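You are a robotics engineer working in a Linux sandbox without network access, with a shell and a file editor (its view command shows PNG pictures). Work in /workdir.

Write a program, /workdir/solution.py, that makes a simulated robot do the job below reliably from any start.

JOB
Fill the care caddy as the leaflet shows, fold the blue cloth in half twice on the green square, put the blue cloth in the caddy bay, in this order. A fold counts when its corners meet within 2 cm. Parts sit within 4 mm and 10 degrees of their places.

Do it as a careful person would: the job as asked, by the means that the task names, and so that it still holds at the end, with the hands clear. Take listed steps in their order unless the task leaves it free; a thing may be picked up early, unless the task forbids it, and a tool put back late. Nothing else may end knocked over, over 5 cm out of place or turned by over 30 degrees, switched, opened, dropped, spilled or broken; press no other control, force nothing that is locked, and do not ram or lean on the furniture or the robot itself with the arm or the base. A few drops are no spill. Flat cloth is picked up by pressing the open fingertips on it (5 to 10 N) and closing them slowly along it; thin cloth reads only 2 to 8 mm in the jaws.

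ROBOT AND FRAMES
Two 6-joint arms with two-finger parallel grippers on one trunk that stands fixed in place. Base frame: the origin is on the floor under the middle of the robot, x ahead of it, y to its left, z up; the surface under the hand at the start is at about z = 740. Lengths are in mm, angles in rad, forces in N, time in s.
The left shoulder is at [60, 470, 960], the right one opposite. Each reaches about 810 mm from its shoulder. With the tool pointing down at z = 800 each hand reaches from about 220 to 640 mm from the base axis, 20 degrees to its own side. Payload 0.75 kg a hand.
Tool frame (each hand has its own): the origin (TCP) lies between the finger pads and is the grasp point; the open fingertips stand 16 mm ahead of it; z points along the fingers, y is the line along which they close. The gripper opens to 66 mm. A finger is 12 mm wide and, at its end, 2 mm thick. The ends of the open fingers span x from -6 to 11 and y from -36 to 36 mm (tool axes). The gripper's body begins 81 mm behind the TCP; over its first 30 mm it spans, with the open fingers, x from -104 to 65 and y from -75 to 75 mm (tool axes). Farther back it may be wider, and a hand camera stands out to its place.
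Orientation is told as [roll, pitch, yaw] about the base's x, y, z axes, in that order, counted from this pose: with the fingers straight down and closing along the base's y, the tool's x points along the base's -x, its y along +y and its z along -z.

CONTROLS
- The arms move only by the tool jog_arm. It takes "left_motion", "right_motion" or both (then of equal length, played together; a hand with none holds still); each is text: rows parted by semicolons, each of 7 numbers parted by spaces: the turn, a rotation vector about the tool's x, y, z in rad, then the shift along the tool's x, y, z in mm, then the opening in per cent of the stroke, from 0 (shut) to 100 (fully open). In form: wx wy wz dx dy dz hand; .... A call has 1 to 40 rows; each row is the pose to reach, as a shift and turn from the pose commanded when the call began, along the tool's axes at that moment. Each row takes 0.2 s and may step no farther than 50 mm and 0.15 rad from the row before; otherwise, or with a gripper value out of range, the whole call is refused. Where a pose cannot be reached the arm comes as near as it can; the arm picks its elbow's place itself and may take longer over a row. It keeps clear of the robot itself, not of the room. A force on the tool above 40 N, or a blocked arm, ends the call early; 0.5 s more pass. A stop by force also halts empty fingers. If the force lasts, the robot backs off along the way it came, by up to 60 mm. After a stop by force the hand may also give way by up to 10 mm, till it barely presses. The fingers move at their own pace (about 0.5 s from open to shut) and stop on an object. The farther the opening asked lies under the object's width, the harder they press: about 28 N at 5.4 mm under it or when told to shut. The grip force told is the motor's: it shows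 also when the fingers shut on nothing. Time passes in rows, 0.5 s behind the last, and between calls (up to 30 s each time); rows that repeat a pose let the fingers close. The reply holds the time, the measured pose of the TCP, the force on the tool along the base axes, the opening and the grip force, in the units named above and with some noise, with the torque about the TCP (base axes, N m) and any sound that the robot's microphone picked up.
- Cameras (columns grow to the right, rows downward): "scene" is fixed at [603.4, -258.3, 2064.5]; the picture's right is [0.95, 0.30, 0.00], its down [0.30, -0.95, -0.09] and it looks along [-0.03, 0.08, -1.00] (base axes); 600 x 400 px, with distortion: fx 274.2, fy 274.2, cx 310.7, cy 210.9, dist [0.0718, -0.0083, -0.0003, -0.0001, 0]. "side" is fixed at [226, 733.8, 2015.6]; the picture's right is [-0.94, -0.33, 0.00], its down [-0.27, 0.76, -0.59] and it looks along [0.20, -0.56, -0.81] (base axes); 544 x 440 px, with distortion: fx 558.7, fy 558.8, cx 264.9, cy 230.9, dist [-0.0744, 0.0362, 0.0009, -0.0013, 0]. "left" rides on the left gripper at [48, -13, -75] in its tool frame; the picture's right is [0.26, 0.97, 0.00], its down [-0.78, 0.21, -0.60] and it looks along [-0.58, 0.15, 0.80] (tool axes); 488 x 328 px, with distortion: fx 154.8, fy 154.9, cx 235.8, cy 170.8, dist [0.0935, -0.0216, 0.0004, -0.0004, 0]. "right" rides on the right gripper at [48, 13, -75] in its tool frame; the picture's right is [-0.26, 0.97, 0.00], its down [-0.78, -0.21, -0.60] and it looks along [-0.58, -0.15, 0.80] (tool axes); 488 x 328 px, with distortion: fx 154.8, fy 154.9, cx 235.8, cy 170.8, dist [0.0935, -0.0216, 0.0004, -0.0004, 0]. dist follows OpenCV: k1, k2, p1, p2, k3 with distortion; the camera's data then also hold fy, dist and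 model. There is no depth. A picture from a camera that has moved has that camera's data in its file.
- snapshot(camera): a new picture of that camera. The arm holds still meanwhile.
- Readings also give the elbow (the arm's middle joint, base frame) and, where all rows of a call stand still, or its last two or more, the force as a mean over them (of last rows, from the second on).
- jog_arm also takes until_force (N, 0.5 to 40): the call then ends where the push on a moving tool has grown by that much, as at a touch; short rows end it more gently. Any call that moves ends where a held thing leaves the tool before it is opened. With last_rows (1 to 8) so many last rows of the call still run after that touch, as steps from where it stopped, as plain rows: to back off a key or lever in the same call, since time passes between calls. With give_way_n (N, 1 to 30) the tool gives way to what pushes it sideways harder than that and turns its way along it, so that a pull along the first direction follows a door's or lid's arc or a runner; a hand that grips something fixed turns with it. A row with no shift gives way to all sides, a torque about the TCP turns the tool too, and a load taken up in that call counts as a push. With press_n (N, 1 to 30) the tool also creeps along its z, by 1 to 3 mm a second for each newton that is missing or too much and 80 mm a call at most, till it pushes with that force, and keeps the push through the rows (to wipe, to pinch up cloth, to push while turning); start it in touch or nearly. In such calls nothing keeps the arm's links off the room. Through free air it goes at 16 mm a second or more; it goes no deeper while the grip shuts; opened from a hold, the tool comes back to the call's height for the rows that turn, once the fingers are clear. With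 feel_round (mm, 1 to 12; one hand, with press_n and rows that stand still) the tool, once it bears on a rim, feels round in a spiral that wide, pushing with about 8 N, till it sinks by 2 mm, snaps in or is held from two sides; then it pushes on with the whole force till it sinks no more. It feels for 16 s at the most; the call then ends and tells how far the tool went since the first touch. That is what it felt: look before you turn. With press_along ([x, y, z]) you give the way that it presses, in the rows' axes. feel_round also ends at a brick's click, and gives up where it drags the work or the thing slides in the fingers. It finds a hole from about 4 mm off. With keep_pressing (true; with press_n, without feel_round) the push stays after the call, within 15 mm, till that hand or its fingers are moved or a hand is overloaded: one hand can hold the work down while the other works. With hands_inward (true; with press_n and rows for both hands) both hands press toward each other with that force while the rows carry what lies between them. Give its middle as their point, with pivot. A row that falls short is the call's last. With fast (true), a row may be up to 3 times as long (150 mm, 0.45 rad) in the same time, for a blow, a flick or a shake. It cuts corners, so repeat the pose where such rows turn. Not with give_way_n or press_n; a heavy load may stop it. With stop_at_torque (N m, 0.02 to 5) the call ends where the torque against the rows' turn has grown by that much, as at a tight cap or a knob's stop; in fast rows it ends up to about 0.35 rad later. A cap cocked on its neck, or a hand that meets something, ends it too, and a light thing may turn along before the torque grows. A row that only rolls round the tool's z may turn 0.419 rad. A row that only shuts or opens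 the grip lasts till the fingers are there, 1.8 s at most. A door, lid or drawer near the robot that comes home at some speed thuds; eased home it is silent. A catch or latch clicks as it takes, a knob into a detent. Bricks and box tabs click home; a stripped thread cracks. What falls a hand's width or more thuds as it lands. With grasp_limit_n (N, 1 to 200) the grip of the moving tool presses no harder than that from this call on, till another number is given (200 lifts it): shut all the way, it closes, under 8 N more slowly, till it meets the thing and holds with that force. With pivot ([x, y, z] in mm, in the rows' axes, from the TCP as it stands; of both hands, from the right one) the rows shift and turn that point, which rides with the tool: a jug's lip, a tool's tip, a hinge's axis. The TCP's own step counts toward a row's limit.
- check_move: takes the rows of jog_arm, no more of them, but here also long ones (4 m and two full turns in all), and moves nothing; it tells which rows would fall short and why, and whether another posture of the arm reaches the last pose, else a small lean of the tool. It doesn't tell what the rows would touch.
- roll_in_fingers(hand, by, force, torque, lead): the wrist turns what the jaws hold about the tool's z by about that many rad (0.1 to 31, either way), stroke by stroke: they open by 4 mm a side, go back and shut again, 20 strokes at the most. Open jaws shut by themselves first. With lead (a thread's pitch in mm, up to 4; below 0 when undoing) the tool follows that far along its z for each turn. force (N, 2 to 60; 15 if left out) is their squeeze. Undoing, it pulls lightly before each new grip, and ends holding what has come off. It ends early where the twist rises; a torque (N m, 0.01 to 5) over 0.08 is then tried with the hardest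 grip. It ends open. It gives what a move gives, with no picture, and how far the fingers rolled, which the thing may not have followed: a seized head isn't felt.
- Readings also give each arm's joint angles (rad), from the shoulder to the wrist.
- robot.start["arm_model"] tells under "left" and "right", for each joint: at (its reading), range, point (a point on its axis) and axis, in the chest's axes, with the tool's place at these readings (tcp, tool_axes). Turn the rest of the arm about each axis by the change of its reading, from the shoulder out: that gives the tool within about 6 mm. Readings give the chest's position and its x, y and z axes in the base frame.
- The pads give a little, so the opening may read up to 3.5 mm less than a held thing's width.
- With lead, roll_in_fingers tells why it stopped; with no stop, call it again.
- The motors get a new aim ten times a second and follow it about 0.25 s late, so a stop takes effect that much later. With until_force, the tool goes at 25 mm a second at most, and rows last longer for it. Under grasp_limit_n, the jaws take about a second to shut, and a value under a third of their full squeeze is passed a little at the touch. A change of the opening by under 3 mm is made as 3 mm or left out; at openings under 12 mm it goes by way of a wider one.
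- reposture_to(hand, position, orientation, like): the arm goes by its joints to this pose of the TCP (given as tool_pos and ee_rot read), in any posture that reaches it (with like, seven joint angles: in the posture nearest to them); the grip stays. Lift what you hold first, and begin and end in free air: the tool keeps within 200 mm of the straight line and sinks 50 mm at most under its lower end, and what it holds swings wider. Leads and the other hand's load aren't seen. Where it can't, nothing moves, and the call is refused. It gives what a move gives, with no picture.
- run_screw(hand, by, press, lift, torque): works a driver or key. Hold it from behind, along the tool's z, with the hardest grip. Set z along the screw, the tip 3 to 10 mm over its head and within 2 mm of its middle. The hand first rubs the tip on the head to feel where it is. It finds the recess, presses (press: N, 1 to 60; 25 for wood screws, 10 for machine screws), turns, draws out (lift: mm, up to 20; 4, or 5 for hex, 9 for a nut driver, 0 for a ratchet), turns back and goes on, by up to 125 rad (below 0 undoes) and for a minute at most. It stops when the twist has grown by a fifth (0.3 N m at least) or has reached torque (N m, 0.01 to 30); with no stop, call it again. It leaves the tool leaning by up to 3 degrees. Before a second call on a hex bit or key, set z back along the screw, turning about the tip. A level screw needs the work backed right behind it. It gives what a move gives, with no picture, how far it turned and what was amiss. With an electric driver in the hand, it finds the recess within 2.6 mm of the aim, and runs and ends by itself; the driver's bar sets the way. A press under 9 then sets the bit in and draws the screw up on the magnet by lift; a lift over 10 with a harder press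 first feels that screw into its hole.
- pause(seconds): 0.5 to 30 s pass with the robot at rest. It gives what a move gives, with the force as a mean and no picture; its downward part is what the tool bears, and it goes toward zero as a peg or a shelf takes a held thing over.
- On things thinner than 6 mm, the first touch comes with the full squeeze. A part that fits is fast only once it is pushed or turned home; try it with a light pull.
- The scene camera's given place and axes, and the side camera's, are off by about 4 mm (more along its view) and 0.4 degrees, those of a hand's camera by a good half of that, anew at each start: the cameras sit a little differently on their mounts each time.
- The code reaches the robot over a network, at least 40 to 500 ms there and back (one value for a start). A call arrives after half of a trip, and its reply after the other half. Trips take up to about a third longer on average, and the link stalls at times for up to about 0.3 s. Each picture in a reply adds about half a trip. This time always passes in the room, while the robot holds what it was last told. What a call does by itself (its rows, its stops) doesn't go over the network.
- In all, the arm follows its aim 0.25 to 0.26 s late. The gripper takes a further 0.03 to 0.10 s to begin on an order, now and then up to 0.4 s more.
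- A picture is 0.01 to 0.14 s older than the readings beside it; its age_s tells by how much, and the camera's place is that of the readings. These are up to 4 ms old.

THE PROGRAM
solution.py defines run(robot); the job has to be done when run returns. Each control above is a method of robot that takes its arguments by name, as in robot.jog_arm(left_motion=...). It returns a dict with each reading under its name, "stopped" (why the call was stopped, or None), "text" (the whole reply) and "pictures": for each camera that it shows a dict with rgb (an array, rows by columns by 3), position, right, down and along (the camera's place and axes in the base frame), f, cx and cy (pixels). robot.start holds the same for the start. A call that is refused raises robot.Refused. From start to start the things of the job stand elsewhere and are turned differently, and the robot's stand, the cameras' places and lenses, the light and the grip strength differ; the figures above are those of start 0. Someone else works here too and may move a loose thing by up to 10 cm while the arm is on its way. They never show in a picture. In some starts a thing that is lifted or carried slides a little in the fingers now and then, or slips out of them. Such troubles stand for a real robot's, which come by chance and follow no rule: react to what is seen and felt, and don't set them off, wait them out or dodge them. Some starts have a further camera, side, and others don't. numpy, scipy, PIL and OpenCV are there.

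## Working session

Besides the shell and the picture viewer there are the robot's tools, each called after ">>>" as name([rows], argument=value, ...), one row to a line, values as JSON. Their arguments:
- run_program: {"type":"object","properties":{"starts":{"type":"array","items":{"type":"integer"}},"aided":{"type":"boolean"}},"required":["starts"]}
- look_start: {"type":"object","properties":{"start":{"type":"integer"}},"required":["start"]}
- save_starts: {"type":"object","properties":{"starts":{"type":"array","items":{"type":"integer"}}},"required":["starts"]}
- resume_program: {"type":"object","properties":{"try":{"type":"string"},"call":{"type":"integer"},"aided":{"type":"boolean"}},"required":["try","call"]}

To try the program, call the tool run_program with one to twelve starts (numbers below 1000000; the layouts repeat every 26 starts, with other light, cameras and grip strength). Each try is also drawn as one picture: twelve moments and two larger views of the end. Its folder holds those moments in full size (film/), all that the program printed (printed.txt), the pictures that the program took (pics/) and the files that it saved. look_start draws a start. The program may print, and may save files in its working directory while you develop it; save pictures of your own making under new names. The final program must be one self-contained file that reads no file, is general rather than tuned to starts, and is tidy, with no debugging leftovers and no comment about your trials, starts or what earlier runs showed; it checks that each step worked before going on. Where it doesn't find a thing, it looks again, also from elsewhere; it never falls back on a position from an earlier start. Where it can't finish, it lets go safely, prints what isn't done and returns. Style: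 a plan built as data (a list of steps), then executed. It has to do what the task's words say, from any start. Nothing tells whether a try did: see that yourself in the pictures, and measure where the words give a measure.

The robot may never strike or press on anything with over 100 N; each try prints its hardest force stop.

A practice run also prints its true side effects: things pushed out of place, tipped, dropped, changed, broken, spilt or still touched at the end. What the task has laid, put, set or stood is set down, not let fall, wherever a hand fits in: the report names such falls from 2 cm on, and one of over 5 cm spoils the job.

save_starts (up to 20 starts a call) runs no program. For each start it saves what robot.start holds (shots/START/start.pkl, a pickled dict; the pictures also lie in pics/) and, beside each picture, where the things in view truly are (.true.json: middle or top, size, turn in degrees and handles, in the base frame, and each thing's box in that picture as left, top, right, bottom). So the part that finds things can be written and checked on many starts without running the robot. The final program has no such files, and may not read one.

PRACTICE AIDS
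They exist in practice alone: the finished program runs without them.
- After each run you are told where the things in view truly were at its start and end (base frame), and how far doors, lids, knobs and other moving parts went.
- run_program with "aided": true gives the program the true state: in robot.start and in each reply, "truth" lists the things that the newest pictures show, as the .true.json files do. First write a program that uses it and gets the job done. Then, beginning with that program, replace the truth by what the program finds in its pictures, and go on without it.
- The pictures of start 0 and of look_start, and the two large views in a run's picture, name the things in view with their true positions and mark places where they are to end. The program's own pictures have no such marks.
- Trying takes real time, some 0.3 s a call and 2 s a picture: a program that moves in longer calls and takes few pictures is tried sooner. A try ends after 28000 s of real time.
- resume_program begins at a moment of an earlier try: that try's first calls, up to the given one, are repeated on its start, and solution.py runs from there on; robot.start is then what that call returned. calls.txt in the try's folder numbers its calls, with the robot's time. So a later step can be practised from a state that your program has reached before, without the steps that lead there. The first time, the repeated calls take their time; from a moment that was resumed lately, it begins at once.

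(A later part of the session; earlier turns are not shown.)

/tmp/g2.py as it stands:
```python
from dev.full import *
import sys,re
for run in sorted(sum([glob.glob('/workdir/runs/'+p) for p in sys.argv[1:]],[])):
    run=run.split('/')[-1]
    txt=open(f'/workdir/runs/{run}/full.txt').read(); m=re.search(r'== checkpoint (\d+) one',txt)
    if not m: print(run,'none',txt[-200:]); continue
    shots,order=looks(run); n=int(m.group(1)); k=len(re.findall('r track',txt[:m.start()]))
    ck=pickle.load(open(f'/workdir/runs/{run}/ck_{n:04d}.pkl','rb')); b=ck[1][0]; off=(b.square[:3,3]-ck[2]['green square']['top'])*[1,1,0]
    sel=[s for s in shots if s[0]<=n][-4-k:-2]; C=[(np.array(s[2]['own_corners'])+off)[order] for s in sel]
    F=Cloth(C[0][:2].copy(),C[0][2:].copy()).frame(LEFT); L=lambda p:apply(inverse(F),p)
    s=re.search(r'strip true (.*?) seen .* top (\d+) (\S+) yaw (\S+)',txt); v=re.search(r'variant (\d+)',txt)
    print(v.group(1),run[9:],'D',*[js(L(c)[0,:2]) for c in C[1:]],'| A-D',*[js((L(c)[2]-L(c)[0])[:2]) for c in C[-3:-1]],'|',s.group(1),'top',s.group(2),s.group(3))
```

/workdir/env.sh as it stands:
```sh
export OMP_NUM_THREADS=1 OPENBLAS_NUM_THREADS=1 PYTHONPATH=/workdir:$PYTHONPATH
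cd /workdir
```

>>> run_program(starts=[1019,1021,1022,1038,1045,1047,1048,1064,1071,1073,1074,1090], aided=true)

```text
start 1019: the program ran to its end; ended at 225 s after 84 calls; force stops 0; side effects: none; picture: runs/117_start1019/film.png
truly, at the start (base frame, mm): grease tub middle [310.0, 216.0, 764.0], turned 100.0 degrees; oil bottle middle [394.0, -87.0, 785.0], turned 147.0 degrees; red nozzle brush middle [308.0, -87.0, 793.0], turned -75.0 degrees; yellow nozzle brush middle [391.0, -194.0, 793.0], turned -64.0 degrees; purple nozzle brush middle [361.0, 33.0, 793.0], turned -57.0 degrees; grease tub lid middle [294.0, 75.0, 746.0], turned 90.0 degrees; oil bottle cap middle [338.0, -228.0, 749.0], turned 133.0 degrees; blue cloth middle [576.0, -182.0, 741.0], its own corners [[425.0, -46.0, 751.0], [438.0, -324.0, 741.0], [720.0, -314.0, 741.0], [704.0, -33.0, 743.0]], 100% lying open; green square top [577.0, -565.0, 740.0], turned 90.0 degrees; caddy bay top [512.0, 50.0, 744.0], turned 90.0 degrees; care caddy middle [512.0, 105.0, 750.0], turned -90.0 degrees
truly, at the end (base frame, mm): grease tub middle [310.0, 216.0, 764.0], turned 100.0 degrees; oil bottle middle [394.0, -87.0, 785.0], turned 147.0 degrees; red nozzle brush middle [308.0, -87.0, 793.0], turned -75.0 degrees; yellow nozzle brush middle [391.0, -194.0, 793.0], turned -64.0 degrees; purple nozzle brush middle [361.0, 33.0, 793.0], turned -57.0 degrees; grease tub lid middle [294.0, 75.0, 746.0], turned 90.0 degrees; oil bottle cap middle [338.0, -228.0, 749.0], turned 133.0 degrees; blue cloth middle [416.0, -456.0, 743.0], its own corners [[346.0, -312.0, 741.0], [348.0, -593.0, 741.0], [353.0, -591.0, 743.0], [352.0, -319.0, 743.0]], 53% lying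 open; green square top [577.0, -565.0, 740.0], turned 90.0 degrees; caddy bay top [512.0, 50.0, 744.0], turned 90.0 degrees; seal tin middle [472.0, 667.0, 750.0], turned -78.0 degrees; fuse carton middle [562.0, 663.0, 750.0], turned -96.0 degrees; folded orange t-shirt middle [498.0, -1029.0, 749.0], turned -91.0 degrees; folded orange t-shirt middle [481.0, -1034.0, 769.0], turned -89.0 degrees; filter cartridge middle [652.0, 668.0, 750.0], turned -90.0 degrees; care caddy middle [512.0, 105.0, 750.0], turned -90.0 degrees
truly, parts that move: white spares box right front ear turns from 90 (shut) to 0 (open) degrees: -0 at the start, -0 to -0 on the way, -0 at the end

start 1021: the program ran to its end; ended at 245 s after 91 calls; force stops 0; side effects: none; picture: runs/117_start1021/film.png
truly, at the start (base frame, mm): grease tub middle [356.0, 228.0, 764.0], turned 39.0 degrees; oil bottle middle [407.0, 60.0, 785.0], turned 23.0 degrees; red nozzle brush middle [392.0, -102.0, 793.0], turned -92.0 degrees; yellow nozzle brush middle [427.0, -226.0, 793.0], turned -94.0 degrees; purple nozzle brush middle [388.0, -36.0, 793.0], turned -79.0 degrees; grease tub lid middle [385.0, 130.0, 746.0], turned -162.0 degrees; oil bottle cap middle [409.0, -152.0, 749.0], turned 113.0 degrees; blue cloth middle [618.0, -195.0, 741.0], its own corners [[468.0, -53.0, 741.0], [476.0, -334.0, 741.0], [759.0, -332.0, 741.0], [752.0, -51.0, 743.0]], 100% lying open; green square top [627.0, -565.0, 740.0], turned 90.0 degrees; caddy bay top [562.0, 50.0, 744.0], turned 90.0 degrees; care caddy middle [562.0, 105.0, 750.0], turned -90.0 degrees
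truly, at the end (base frame, mm): grease tub middle [356.0, 228.0, 764.0], turned 39.0 degrees; oil bottle middle [407.0, 60.0, 785.0], turned 23.0 degrees; red nozzle brush middle [392.0, -102.0, 793.0], turned -92.0 degrees; yellow nozzle brush middle [427.0, -226.0, 793.0], turned -94.0 degrees; purple nozzle brush middle [388.0, -36.0, 793.0], turned -79.0 degrees; grease tub lid middle [385.0, 130.0, 746.0], turned -162.0 degrees; oil bottle cap middle [409.0, -152.0, 749.0], turned 113.0 degrees; blue cloth middle [412.0, -491.0, 743.0], its own corners [[356.0, -344.0, 741.0], [348.0, -624.0, 741.0], [336.0, -630.0, 742.0], [348.0, -352.0, 741.0]], 56% lying open; green square top [627.0, -565.0, 740.0], turned 90.0 degrees; caddy bay top [562.0, 50.0, 744.0], turned 90.0 degrees; seal tin middle [522.0, 667.0, 750.0], turned -78.0 degrees; fuse carton middle [612.0, 663.0, 750.0], turned -96.0 degrees; folded orange t-shirt middle [548.0, -1029.0, 749.0], turned -91.0 degrees; folded orange t-shirt middle [531.0, -1034.0, 769.0], turned -89.0 degrees; white spares box right front ear middle [530.0, 770.0, 741.0], turned to -0.0 degrees (shut 90.0, open 0.0)
truly, parts that move: white spares box right front ear turns from 90 (shut) to 0 (open) degrees: -0 at the start, -0 to -0 on the way, -0 at the end

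start 1022: the program ran to its end; ended at 213 s after 81 calls; force stops 0; side effects: none; picture: runs/117_start1022/film.png
truly, at the start (base frame, mm): grease tub middle [379.0, 282.0, 764.0], turned 115.0 degrees; oil bottle middle [372.0, -158.0, 785.0], turned 141.0 degrees; red nozzle brush middle [346.0, 0.0, 793.0], turned -84.0 degrees; yellow nozzle brush middle [412.0, -78.0, 793.0], turned -108.0 degrees; purple nozzle brush middle [459.0, -55.0, 793.0], turned -61.0 degrees; grease tub lid middle [375.0, 120.0, 746.0], turned 73.0 degrees; oil bottle cap middle [383.0, 200.0, 749.0], turned 123.0 degrees; blue cloth middle [621.0, -150.0, 741.0], its own corners [[481.0, 2.0, 741.0], [470.0, -280.0, 741.0], [753.0, -295.0, 741.0], [764.0, -15.0, 743.0]], 100% lying open; green square top [627.0, -515.0, 740.0], turned 90.0 degrees; caddy bay top [562.0, 100.0, 744.0], turned 90.0 degrees; care caddy middle [562.0, 155.0, 750.0], turned -90.0 degrees
truly, at the end (base frame, mm): grease tub middle [379.0, 282.0, 764.0], turned 115.0 degrees; oil bottle middle [372.0, -158.0, 785.0], turned 141.0 degrees; red nozzle brush middle [346.0, 0.0, 793.0], turned -84.0 degrees; yellow nozzle brush middle [412.0, -78.0, 793.0], turned -108.0 degrees; purple nozzle brush middle [459.0, -55.0, 793.0], turned -61.0 degrees; grease tub lid middle [375.0, 120.0, 746.0], turned 73.0 degrees; oil bottle cap middle [383.0, 200.0, 749.0], turned 123.0 degrees; blue cloth middle [411.0, -485.0, 742.0], its own corners [[356.0, -338.0, 741.0], [350.0, -619.0, 741.0], [334.0, -624.0, 741.0], [344.0, -344.0, 741.0]], 57% lying open; green square top [627.0, -515.0, 740.0], turned 90.0 degrees; caddy bay top [562.0, 100.0, 744.0], turned 90.0 degrees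; folded orange t-shirt middle [548.0, -979.0, 749.0], turned -91.0 degrees; folded orange t-shirt middle [531.0, -984.0, 769.0], turned -89.0 degrees; seal tin middle [522.0, 718.0, 750.0], turned -78.0 degrees; care caddy middle [562.0, 155.0, 750.0], turned -90.0 degrees; fuse carton middle [612.0, 713.0, 750.0], turned -96.0 degrees

start 1038: the program ran to its end; ended at 208 s after 82 calls; force stops 0; side effects: none; picture: runs/117_start1038/film.png
truly, at the start (base frame, mm): grease tub middle [373.0, 199.0, 764.0], turned 75.0 degrees; oil bottle middle [365.0, 24.0, 785.0], turned -178.0 degrees; red nozzle brush middle [331.0, -69.0, 793.0], turned -57.0 degrees; yellow nozzle brush middle [345.0, -159.0, 793.0], turned -97.0 degrees; purple nozzle brush middle [284.0, -88.0, 793.0], turned -58.0 degrees; grease tub lid middle [318.0, 100.0, 746.0], turned 104.0 degrees; oil bottle cap middle [329.0, -208.0, 749.0], turned 140.0 degrees; blue cloth middle [506.0, -219.0, 741.0], its own corners [[357.0, -76.0, 741.0], [363.0, -357.0, 741.0], [646.0, -356.0, 741.0], [641.0, -76.0, 743.0]], 100% lying open; green square top [577.0, -565.0, 740.0], turned 90.0 degrees; caddy bay top [512.0, 50.0, 744.0], turned 90.0 degrees; care caddy middle [512.0, 105.0, 750.0], turned -90.0 degrees; caddy leaflet middle [747.0, 32.0, 873.0], turned -91.0 degrees
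truly, at the end (base frame, mm): grease tub middle [373.0, 199.0, 764.0], turned 75.0 degrees; oil bottle middle [365.0, 24.0, 785.0], turned -178.0 degrees; red nozzle brush middle [331.0, -69.0, 793.0], turned -57.0 degrees; yellow nozzle brush middle [345.0, -159.0, 793.0], turned -97.0 degrees; purple nozzle brush middle [284.0, -88.0, 793.0], turned -58.0 degrees; grease tub lid middle [318.0, 100.0, 746.0], turned 104.0 degrees; oil bottle cap middle [329.0, -208.0, 749.0], turned 106.0 degrees; blue cloth middle [396.0, -444.0, 742.0], its own corners [[305.0, -312.0, 741.0], [342.0, -591.0, 741.0], [343.0, -583.0, 743.0], [327.0, -309.0, 742.0]], 54% lying open; green square top [577.0, -565.0, 740.0], turned 90.0 degrees; caddy bay top [512.0, 50.0, 744.0], turned 90.0 degrees; fuse carton middle [562.0, 663.0, 750.0], turned -96.0 degrees; folded orange t-shirt middle [498.0, -1029.0, 749.0], turned -91.0 degrees; filter cartridge middle [652.0, 668.0, 750.0], turned -90.0 degrees; folded orange t-shirt middle [481.0, -1034.0, 769.0], turned -89.0 degrees; care caddy middle [512.0, 105.0, 750.0], turned -90.0 degrees
truly, parts that move: white spares box right front ear turns from 90 (shut) to 0 (open) degrees: -0 at the start, -0 to -0 on the way, -0 at the end

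start 1045: the program ran to its end; ended at 195 s after 83 calls; force stops 0; side effects: none; picture: runs/117_start1045/film.png
truly, at the start (base frame, mm): grease tub middle [309.0, 216.0, 764.0], turned 100.0 degrees; oil bottle middle [394.0, -87.0, 785.0], turned 147.0 degrees; red nozzle brush middle [308.0, -86.0, 793.0], turned -75.0 degrees; yellow nozzle brush middle [391.0, -194.0, 793.0], turned -64.0 degrees; purple nozzle brush middle [361.0, 33.0, 793.0], turned -57.0 degrees; grease tub lid middle [294.0, 75.0, 746.0], turned 90.0 degrees; oil bottle cap middle [338.0, -228.0, 749.0], turned 133.0 degrees; blue cloth middle [576.0, -181.0, 741.0], its own corners [[425.0, -46.0, 751.0], [438.0, -324.0, 741.0], [721.0, -313.0, 741.0], [704.0, -33.0, 743.0]], 100% lying open; green square top [577.0, -565.0, 740.0], turned 90.0 degrees; caddy bay top [512.0, 50.0, 744.0], turned 90.0 degrees; care caddy middle [512.0, 105.0, 750.0], turned -90.0 degrees
truly, at the end (base frame, mm): grease tub middle [309.0, 216.0, 764.0], turned 100.0 degrees; oil bottle middle [394.0, -87.0, 785.0], turned 147.0 degrees; red nozzle brush middle [308.0, -86.0, 793.0], turned -75.0 degrees; yellow nozzle brush middle [391.0, -194.0, 793.0], turned -64.0 degrees; purple nozzle brush middle [361.0, 33.0, 793.0], turned -57.0 degrees; grease tub lid middle [294.0, 75.0, 746.0], turned 90.0 degrees; oil bottle cap middle [338.0, -228.0, 749.0], turned 133.0 degrees; blue cloth middle [402.0, -466.0, 745.0], its own corners [[352.0, -313.0, 741.0], [347.0, -593.0, 741.0], [331.0, -605.0, 741.0], [365.0, -335.0, 743.0]], 54% lying open; green square top [577.0, -565.0, 740.0], turned 90.0 degrees; caddy bay top [512.0, 50.0, 744.0], turned 90.0 degrees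; seal tin middle [472.0, 668.0, 750.0], turned -78.0 degrees; fuse carton middle [562.0, 663.0, 750.0], turned -96.0 degrees; folded orange t-shirt middle [498.0, -1029.0, 749.0], turned -91.0 degrees; folded orange t-shirt middle [481.0, -1034.0, 769.0], turned -89.0 degrees; filter cartridge middle [652.0, 668.0, 750.0], turned -90.0 degrees; care caddy middle [512.0, 105.0, 750.0], turned -90.0 degrees
truly, parts that move: white spares box right front ear turns from 90 (shut) to 0 (open) degrees: -0 at the start, -0 to -0 on the way, -0 at the end

start 1047: the program ran to its end; ended at 216 s after 89 calls; force stops 0; side effects: none; picture: runs/117_start1047/film.png
truly, at the start (base frame, mm): grease tub middle [356.0, 228.0, 764.0], turned 39.0 degrees; oil bottle middle [407.0, 60.0, 785.0], turned 23.0 degrees; red nozzle brush middle [392.0, -102.0, 793.0], turned -92.0 degrees; yellow nozzle brush middle [427.0, -226.0, 793.0], turned -94.0 degrees; purple nozzle brush middle [388.0, -36.0, 793.0], turned -79.0 degrees; grease tub lid middle [385.0, 130.0, 746.0], turned -162.0 degrees; oil bottle cap middle [409.0, -152.0, 749.0], turned 113.0 degrees; blue cloth middle [618.0, -195.0, 741.0], its own corners [[468.0, -53.0, 741.0], [476.0, -334.0, 741.0], [759.0, -332.0, 741.0], [752.0, -51.0, 743.0]], 100% lying open; green square top [627.0, -565.0, 740.0], turned 90.0 degrees; caddy bay top [562.0, 50.0, 744.0], turned 90.0 degrees; care caddy middle [562.0, 105.0, 750.0], turned -90.0 degrees
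truly, at the end (base frame, mm): grease tub middle [356.0, 228.0, 764.0], turned 39.0 degrees; oil bottle middle [407.0, 60.0, 785.0], turned 23.0 degrees; red nozzle brush middle [392.0, -102.0, 793.0], turned -92.0 degrees; yellow nozzle brush middle [427.0, -226.0, 793.0], turned -94.0 degrees; purple nozzle brush middle [388.0, -36.0, 793.0], turned -79.0 degrees; grease tub lid middle [385.0, 130.0, 746.0], turned -162.0 degrees; oil bottle cap middle [409.0, -152.0, 749.0], turned 113.0 degrees; blue cloth middle [405.0, -491.0, 744.0], its own corners [[353.0, -338.0, 741.0], [348.0, -618.0, 741.0], [337.0, -636.0, 741.0], [358.0, -366.0, 743.0]], 57% lying open; green square top [627.0, -565.0, 740.0], turned 90.0 degrees; caddy bay top [562.0, 50.0, 744.0], turned 90.0 degrees; seal tin middle [522.0, 667.0, 750.0], turned -78.0 degrees; fuse carton middle [612.0, 663.0, 750.0], turned -96.0 degrees; folded orange t-shirt middle [548.0, -1029.0, 749.0], turned -91.0 degrees; folded orange t-shirt middle [531.0, -1034.0, 769.0], turned -89.0 degrees; white spares box right front ear middle [530.0, 770.0, 741.0], turned to -0.0 degrees (shut 90.0, open 0.0)
truly, parts that move: white spares box right front ear turns from 90 (shut) to 0 (open) degrees: -0 at the start, -0 to -0 on the way, -0 at the end

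start 1048: the program ran to its end; ended at 223 s after 90 calls; force stops 0; side effects: none; picture: runs/117_start1048/film.png
truly, at the start (base frame, mm): grease tub middle [379.0, 282.0, 764.0], turned 115.0 degrees; oil bottle middle [372.0, -158.0, 785.0], turned 141.0 degrees; red nozzle brush middle [346.0, 0.0, 793.0], turned -84.0 degrees; yellow nozzle brush middle [412.0, -78.0, 793.0], turned -108.0 degrees; purple nozzle brush middle [459.0, -55.0, 793.0], turned -61.0 degrees; grease tub lid middle [375.0, 120.0, 746.0], turned 73.0 degrees; oil bottle cap middle [383.0, 200.0, 749.0], turned 123.0 degrees; blue cloth middle [621.0, -150.0, 741.0], its own corners [[481.0, 1.0, 741.0], [470.0, -280.0, 741.0], [753.0, -296.0, 741.0], [764.0, -15.0, 743.0]], 100% lying open; green square top [627.0, -515.0, 740.0], turned 90.0 degrees; caddy bay top [562.0, 100.0, 744.0], turned 90.0 degrees; care caddy middle [562.0, 155.0, 750.0], turned -90.0 degrees
truly, at the end (base frame, mm): grease tub middle [379.0, 282.0, 764.0], turned 115.0 degrees; oil bottle middle [372.0, -158.0, 785.0], turned 141.0 degrees; red nozzle brush middle [346.0, 0.0, 793.0], turned -84.0 degrees; yellow nozzle brush middle [412.0, -78.0, 793.0], turned -108.0 degrees; purple nozzle brush middle [459.0, -55.0, 793.0], turned -61.0 degrees; grease tub lid middle [375.0, 120.0, 746.0], turned 73.0 degrees; oil bottle cap middle [383.0, 200.0, 749.0], turned 123.0 degrees; blue cloth middle [399.0, -493.0, 745.0], its own corners [[349.0, -342.0, 741.0], [352.0, -623.0, 741.0], [328.0, -634.0, 741.0], [352.0, -364.0, 744.0]], 53% lying open; green square top [627.0, -515.0, 740.0], turned 90.0 degrees; caddy bay top [562.0, 100.0, 744.0], turned 90.0 degrees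; folded orange t-shirt middle [548.0, -979.0, 749.0], turned -91.0 degrees; folded orange t-shirt middle [531.0, -984.0, 769.0], turned -89.0 degrees; seal tin middle [522.0, 717.0, 750.0], turned -78.0 degrees; care caddy middle [562.0, 155.0, 750.0], turned -90.0 degrees; fuse carton middle [612.0, 713.0, 750.0], turned -96.0 degrees

start 1064: the program ran to its end; ended at 204 s after 77 calls; force stops 0; side effects: none; picture: runs/117_start1064/film.png
truly, at the start (base frame, mm): grease tub middle [373.0, 199.0, 764.0], turned 75.0 degrees; oil bottle middle [365.0, 24.0, 785.0], turned -178.0 degrees; red nozzle brush middle [331.0, -69.0, 793.0], turned -57.0 degrees; yellow nozzle brush middle [345.0, -159.0, 793.0], turned -97.0 degrees; purple nozzle brush middle [284.0, -88.0, 793.0], turned -58.0 degrees; grease tub lid middle [318.0, 100.0, 746.0], turned 104.0 degrees; oil bottle cap middle [329.0, -208.0, 749.0], turned 140.0 degrees; blue cloth middle [506.0, -219.0, 741.0], its own corners [[357.0, -76.0, 741.0], [363.0, -357.0, 741.0], [646.0, -356.0, 741.0], [641.0, -76.0, 743.0]], 100% lying open; green square top [577.0, -565.0, 740.0], turned 90.0 degrees; caddy bay top [512.0, 50.0, 744.0], turned 90.0 degrees; care caddy middle [512.0, 105.0, 750.0], turned -90.0 degrees
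truly, at the end (base frame, mm): grease tub middle [373.0, 199.0, 764.0], turned 75.0 degrees; oil bottle middle [365.0, 24.0, 785.0], turned -178.0 degrees; red nozzle brush middle [331.0, -69.0, 793.0], turned -57.0 degrees; yellow nozzle brush middle [345.0, -159.0, 793.0], turned -97.0 degrees; purple nozzle brush middle [284.0, -88.0, 793.0], turned -58.0 degrees; grease tub lid middle [318.0, 100.0, 746.0], turned 104.0 degrees; oil bottle cap middle [329.0, -208.0, 749.0], turned 111.0 degrees; blue cloth middle [395.0, -456.0, 743.0], its own corners [[324.0, -310.0, 741.0], [334.0, -592.0, 741.0], [344.0, -605.0, 742.0], [319.0, -330.0, 741.0]], 56% lying open; green square top [577.0, -565.0, 740.0], turned 90.0 degrees; caddy bay top [512.0, 50.0, 744.0], turned 90.0 degrees; seal tin middle [472.0, 667.0, 750.0], turned -78.0 degrees; fuse carton middle [562.0, 663.0, 750.0], turned -96.0 degrees; folded orange t-shirt middle [498.0, -1029.0, 749.0], turned -91.0 degrees; folded orange t-shirt middle [481.0, -1034.0, 769.0], turned -89.0 degrees; care caddy middle [512.0, 105.0, 750.0], turned -90.0 degrees
truly, parts that move: white spares box right front ear turns from 90 (shut) to 0 (open) degrees: -0 at the start, -0 to -0 on the way, -0 at the end

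start 1071: the program ran to its end; ended at 237 s after 96 calls; force stops 0; side effects: none; picture: runs/117_start1071/film.png
truly, at the start (base frame, mm): grease tub middle [310.0, 216.0, 764.0], turned 100.0 degrees; oil bottle middle [394.0, -87.0, 785.0], turned 147.0 degrees; red nozzle brush middle [308.0, -87.0, 793.0], turned -75.0 degrees; yellow nozzle brush middle [391.0, -194.0, 793.0], turned -64.0 degrees; purple nozzle brush middle [361.0, 33.0, 793.0], turned -57.0 degrees; grease tub lid middle [294.0, 75.0, 746.0], turned 90.0 degrees; oil bottle cap middle [338.0, -228.0, 749.0], turned 133.0 degrees; blue cloth middle [576.0, -182.0, 741.0], its own corners [[425.0, -46.0, 751.0], [438.0, -324.0, 741.0], [720.0, -314.0, 741.0], [704.0, -33.0, 743.0]], 100% lying open; green square top [577.0, -565.0, 740.0], turned 90.0 degrees; caddy bay top [512.0, 50.0, 744.0], turned 90.0 degrees; care caddy middle [512.0, 105.0, 750.0], turned -90.0 degrees
truly, at the end (base frame, mm): grease tub middle [310.0, 216.0, 764.0], turned 100.0 degrees; oil bottle middle [394.0, -87.0, 785.0], turned 147.0 degrees; red nozzle brush middle [308.0, -87.0, 793.0], turned -75.0 degrees; yellow nozzle brush middle [391.0, -194.0, 793.0], turned -64.0 degrees; purple nozzle brush middle [361.0, 33.0, 793.0], turned -57.0 degrees; grease tub lid middle [294.0, 75.0, 746.0], turned 90.0 degrees; oil bottle cap middle [338.0, -228.0, 749.0], turned 133.0 degrees; blue cloth middle [404.0, -465.0, 742.0], its own corners [[348.0, -317.0, 741.0], [341.0, -597.0, 741.0], [330.0, -605.0, 743.0], [337.0, -327.0, 742.0]], 57% lying open; green square top [577.0, -565.0, 740.0], turned 90.0 degrees; caddy bay top [512.0, 50.0, 744.0], turned 90.0 degrees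; fuse carton middle [562.0, 663.0, 750.0], turned -96.0 degrees; folded orange t-shirt middle [498.0, -1029.0, 749.0], turned -91.0 degrees; filter cartridge middle [652.0, 668.0, 750.0], turned -90.0 degrees; care caddy middle [512.0, 105.0, 750.0], turned -90.0 degrees; folded orange t-shirt middle [481.0, -1034.0, 769.0], turned -89.0 degrees
truly, parts that move: white spares box right front ear turns from 90 (shut) to 0 (open) degrees: -0 at the start, -0 to -0 on the way, -0 at the end

start 1073: the program ran to its end; ended at 233 s after 92 calls; force stops 0; side effects: none; picture: runs/117_start1073/film.png
truly, at the start (base frame, mm): grease tub middle [356.0, 228.0, 764.0], turned 39.0 degrees; oil bottle middle [407.0, 60.0, 785.0], turned 23.0 degrees; red nozzle brush middle [392.0, -102.0, 793.0], turned -92.0 degrees; yellow nozzle brush middle [427.0, -226.0, 793.0], turned -94.0 degrees; purple nozzle brush middle [388.0, -36.0, 793.0], turned -79.0 degrees; grease tub lid middle [385.0, 130.0, 746.0], turned -162.0 degrees; oil bottle cap middle [409.0, -152.0, 749.0], turned 113.0 degrees; blue cloth middle [618.0, -195.0, 741.0], its own corners [[468.0, -53.0, 741.0], [476.0, -334.0, 741.0], [759.0, -332.0, 741.0], [752.0, -51.0, 743.0]], 100% lying open; green square top [627.0, -565.0, 740.0], turned 90.0 degrees; caddy bay top [562.0, 50.0, 744.0], turned 90.0 degrees; care caddy middle [562.0, 105.0, 750.0], turned -90.0 degrees
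truly, at the end (base frame, mm): grease tub middle [356.0, 228.0, 764.0], turned 39.0 degrees; oil bottle middle [407.0, 60.0, 785.0], turned 23.0 degrees; red nozzle brush middle [392.0, -102.0, 793.0], turned -92.0 degrees; yellow nozzle brush middle [427.0, -226.0, 793.0], turned -94.0 degrees; purple nozzle brush middle [388.0, -36.0, 793.0], turned -79.0 degrees; grease tub lid middle [385.0, 130.0, 746.0], turned -162.0 degrees; oil bottle cap middle [409.0, -152.0, 749.0], turned 113.0 degrees; blue cloth middle [410.0, -486.0, 742.0], its own corners [[354.0, -339.0, 741.0], [350.0, -620.0, 741.0], [335.0, -625.0, 741.0], [342.0, -346.0, 741.0]], 57% lying open; green square top [627.0, -565.0, 740.0], turned 90.0 degrees; caddy bay top [562.0, 50.0, 744.0], turned 90.0 degrees; folded orange t-shirt middle [548.0, -1029.0, 749.0], turned -91.0 degrees; folded orange t-shirt middle [531.0, -1034.0, 769.0], turned -89.0 degrees
truly, parts that move: white spares box right front ear turns from 90 (shut) to 0 (open) degrees: -0 at the start, -0 to -0 on the way, -0 at the end

start 1074: the program ran to its end; ended at 199 s after 79 calls; force stops 0; side effects: none; picture: runs/117_start1074/film.png
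truly, at the start (base frame, mm): grease tub middle [379.0, 282.0, 764.0], turned 115.0 degrees; oil bottle middle [372.0, -158.0, 785.0], turned 141.0 degrees; red nozzle brush middle [346.0, 0.0, 793.0], turned -84.0 degrees; yellow nozzle brush middle [412.0, -78.0, 793.0], turned -108.0 degrees; purple nozzle brush middle [459.0, -55.0, 793.0], turned -61.0 degrees; grease tub lid middle [375.0, 120.0, 746.0], turned 73.0 degrees; oil bottle cap middle [383.0, 200.0, 749.0], turned 123.0 degrees; blue cloth middle [621.0, -150.0, 741.0], its own corners [[481.0, 2.0, 741.0], [470.0, -280.0, 741.0], [753.0, -295.0, 741.0], [764.0, -15.0, 743.0]], 100% lying open; green square top [627.0, -515.0, 740.0], turned 90.0 degrees; caddy bay top [562.0, 100.0, 744.0], turned 90.0 degrees; care caddy middle [562.0, 155.0, 750.0], turned -90.0 degrees
truly, at the end (base frame, mm): grease tub middle [379.0, 282.0, 764.0], turned 115.0 degrees; oil bottle middle [372.0, -158.0, 785.0], turned 141.0 degrees; red nozzle brush middle [346.0, 0.0, 793.0], turned -84.0 degrees; yellow nozzle brush middle [412.0, -78.0, 793.0], turned -108.0 degrees; purple nozzle brush middle [459.0, -55.0, 793.0], turned -61.0 degrees; grease tub lid middle [375.0, 120.0, 746.0], turned 73.0 degrees; oil bottle cap middle [383.0, 200.0, 749.0], turned 123.0 degrees; blue cloth middle [409.0, -495.0, 745.0], its own corners [[352.0, -348.0, 741.0], [341.0, -627.0, 741.0], [329.0, -623.0, 742.0], [355.0, -357.0, 749.0]], 54% lying open; green square top [627.0, -515.0, 740.0], turned 90.0 degrees; caddy bay top [562.0, 100.0, 744.0], turned 90.0 degrees; folded orange t-shirt middle [548.0, -979.0, 749.0], turned -91.0 degrees; folded orange t-shirt middle [531.0, -984.0, 769.0], turned -89.0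 degrees; seal tin middle [522.0, 718.0, 750.0], turned -78.0 degrees; care caddy middle [562.0, 155.0, 750.0], turned -90.0 degrees; fuse carton middle [612.0, 713.0, 750.0], turned -96.0 degrees

start 1090: the program ran to its end; ended at 208 s after 80 calls; force stops 0; side effects: none; picture: runs/117_start1090/film.png
truly, at the start (base frame, mm): grease tub middle [373.0, 199.0, 764.0], turned 75.0 degrees; oil bottle middle [365.0, 24.0, 785.0], turned -178.0 degrees; red nozzle brush middle [331.0, -69.0, 793.0], turned -57.0 degrees; yellow nozzle brush middle [345.0, -159.0, 793.0], turned -97.0 degrees; purple nozzle brush middle [284.0, -88.0, 793.0], turned -58.0 degrees; grease tub lid middle [318.0, 100.0, 746.0], turned 104.0 degrees; oil bottle cap middle [329.0, -208.0, 749.0], turned 140.0 degrees; blue cloth middle [506.0, -219.0, 741.0], its own corners [[357.0, -76.0, 741.0], [363.0, -357.0, 741.0], [646.0, -356.0, 741.0], [641.0, -76.0, 743.0]], 100% lying open; green square top [577.0, -565.0, 740.0], turned 90.0 degrees; caddy bay top [512.0, 50.0, 744.0], turned 90.0 degrees; care caddy middle [512.0, 105.0, 750.0], turned -90.0 degrees; caddy leaflet middle [747.0, 32.0, 873.0], turned -91.0 degrees
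truly, at the end (base frame, mm): grease tub middle [373.0, 199.0, 764.0], turned 75.0 degrees; oil bottle middle [365.0, 24.0, 785.0], turned -178.0 degrees; red nozzle brush middle [331.0, -69.0, 793.0], turned -57.0 degrees; yellow nozzle brush middle [345.0, -159.0, 793.0], turned -97.0 degrees; purple nozzle brush middle [284.0, -88.0, 793.0], turned -58.0 degrees; grease tub lid middle [318.0, 100.0, 746.0], turned 104.0 degrees; oil bottle cap middle [330.0, -212.0, 749.0], turned -73.0 degrees; blue cloth middle [396.0, -459.0, 743.0], its own corners [[321.0, -318.0, 741.0], [340.0, -599.0, 741.0], [337.0, -601.0, 743.0], [320.0, -324.0, 742.0]], 54% lying open; green square top [577.0, -565.0, 740.0], turned 90.0 degrees; caddy bay top [512.0, 50.0, 744.0], turned 90.0 degrees; white spares box right front ear middle [480.0, 770.0, 741.0], turned to -0.0 degrees (shut 90.0, open 0.0); folded orange t-shirt middle [498.0, -1029.0, 749.0], turned -91.0 degrees; folded orange t-shirt middle [481.0, -1034.0, 769.0], turned -89.0 degrees; care caddy middle [512.0, 105.0, 750.0], turned -90.0 degrees
truly, parts that move: white spares box right front ear turns from 90 (shut) to 0 (open) degrees: -0 at the start, -0 to -0 on the way, -0 at the end
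```

```bash
cd /workdir; . ./env.sh; python /tmp/g2.py '117_*' | sort
```

```text
0 1019 D [3,-8] [2,-9] [1,-9] [1,-9] [1,-9] | A-D [10,30] [8,14] | A [6,7] B [5,2] top 18 [140,140,142,142,140,116,95]
0 1021 D [9,-7] [9,-7] [9,-7] [10,-8] [10,-8] | A-D [10,30] [8,18] | A [-8,8] B [-12,-6] top 20 [130,129,129,128,131,130,133]
0 1022 D [4,-4] [4,-4] [4,-4] [7,-6] [7,-6] | A-D [14,25] [8,14] | A [-12,6] B [-16,-5] top 21 [129,129,128,128,131,127,128]
0 1038 D [4,-9] [4,-9] [-1,-9] [-14,-7] [-20,-6] | A-D [15,32] [26,16] | A [22,0] B [2,8] top 18 [142,144,146,149,148,149,146]
1 1045 D [7,-6] [7,-6] [7,-6] [7,-6] | A-D [10,43] [12,25] | A [13,22] B [-16,-12] top 38 [98,107,119,126,130,121,97]
1 1047 D [8,-6] [8,-6] [8,-6] [8,-6] | A-D [7,49] [9,33] | A [5,28] B [-11,-18] top 32 [105,116,125,128,130,127,134]
1 1048 D [9,-9] [9,-9] [9,-9] [9,-9] | A-D [9,40] [10,23] | A [3,22] B [-24,-11] top 34 [98,107,110,114,119,126,126]
1 1064 D [1,-10] [-1,-10] [-1,-10] [-1,-10] | A-D [15,50] [18,31] | A [-6,20] B [10,-13] top 19 [120,122,126,126,130,137,137]
2 1071 D [13,-9] [13,-9] [13,-9] [14,-10] [14,-10] | A-D [7,32] [5,20] | A [-11,10] B [-11,-8] top 19 [127,128,127,128,131,117,96]
2 1073 D [10,-7] [9,-8] [9,-8] [11,-8] [11,-9] | A-D [12,26] [8,13] | A [-12,7] B [-15,-5] top 21 [129,129,128,128,131,129,132]
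2 1074 D [2,0] [2,1] [2,0] [3,-1] [3,-1] | A-D [15,24] [13,13] | A [3,9] B [-12,4] top 26 [127,127,128,128,127,125,126]
2 1090 D [5,-6] [4,-6] [4,-7] [-1,-8] [-1,-8] | A-D [14,28] [14,12] | A [-1,6] B [-3,-2] top 19 [134,132,132,132,133,135,139]
```

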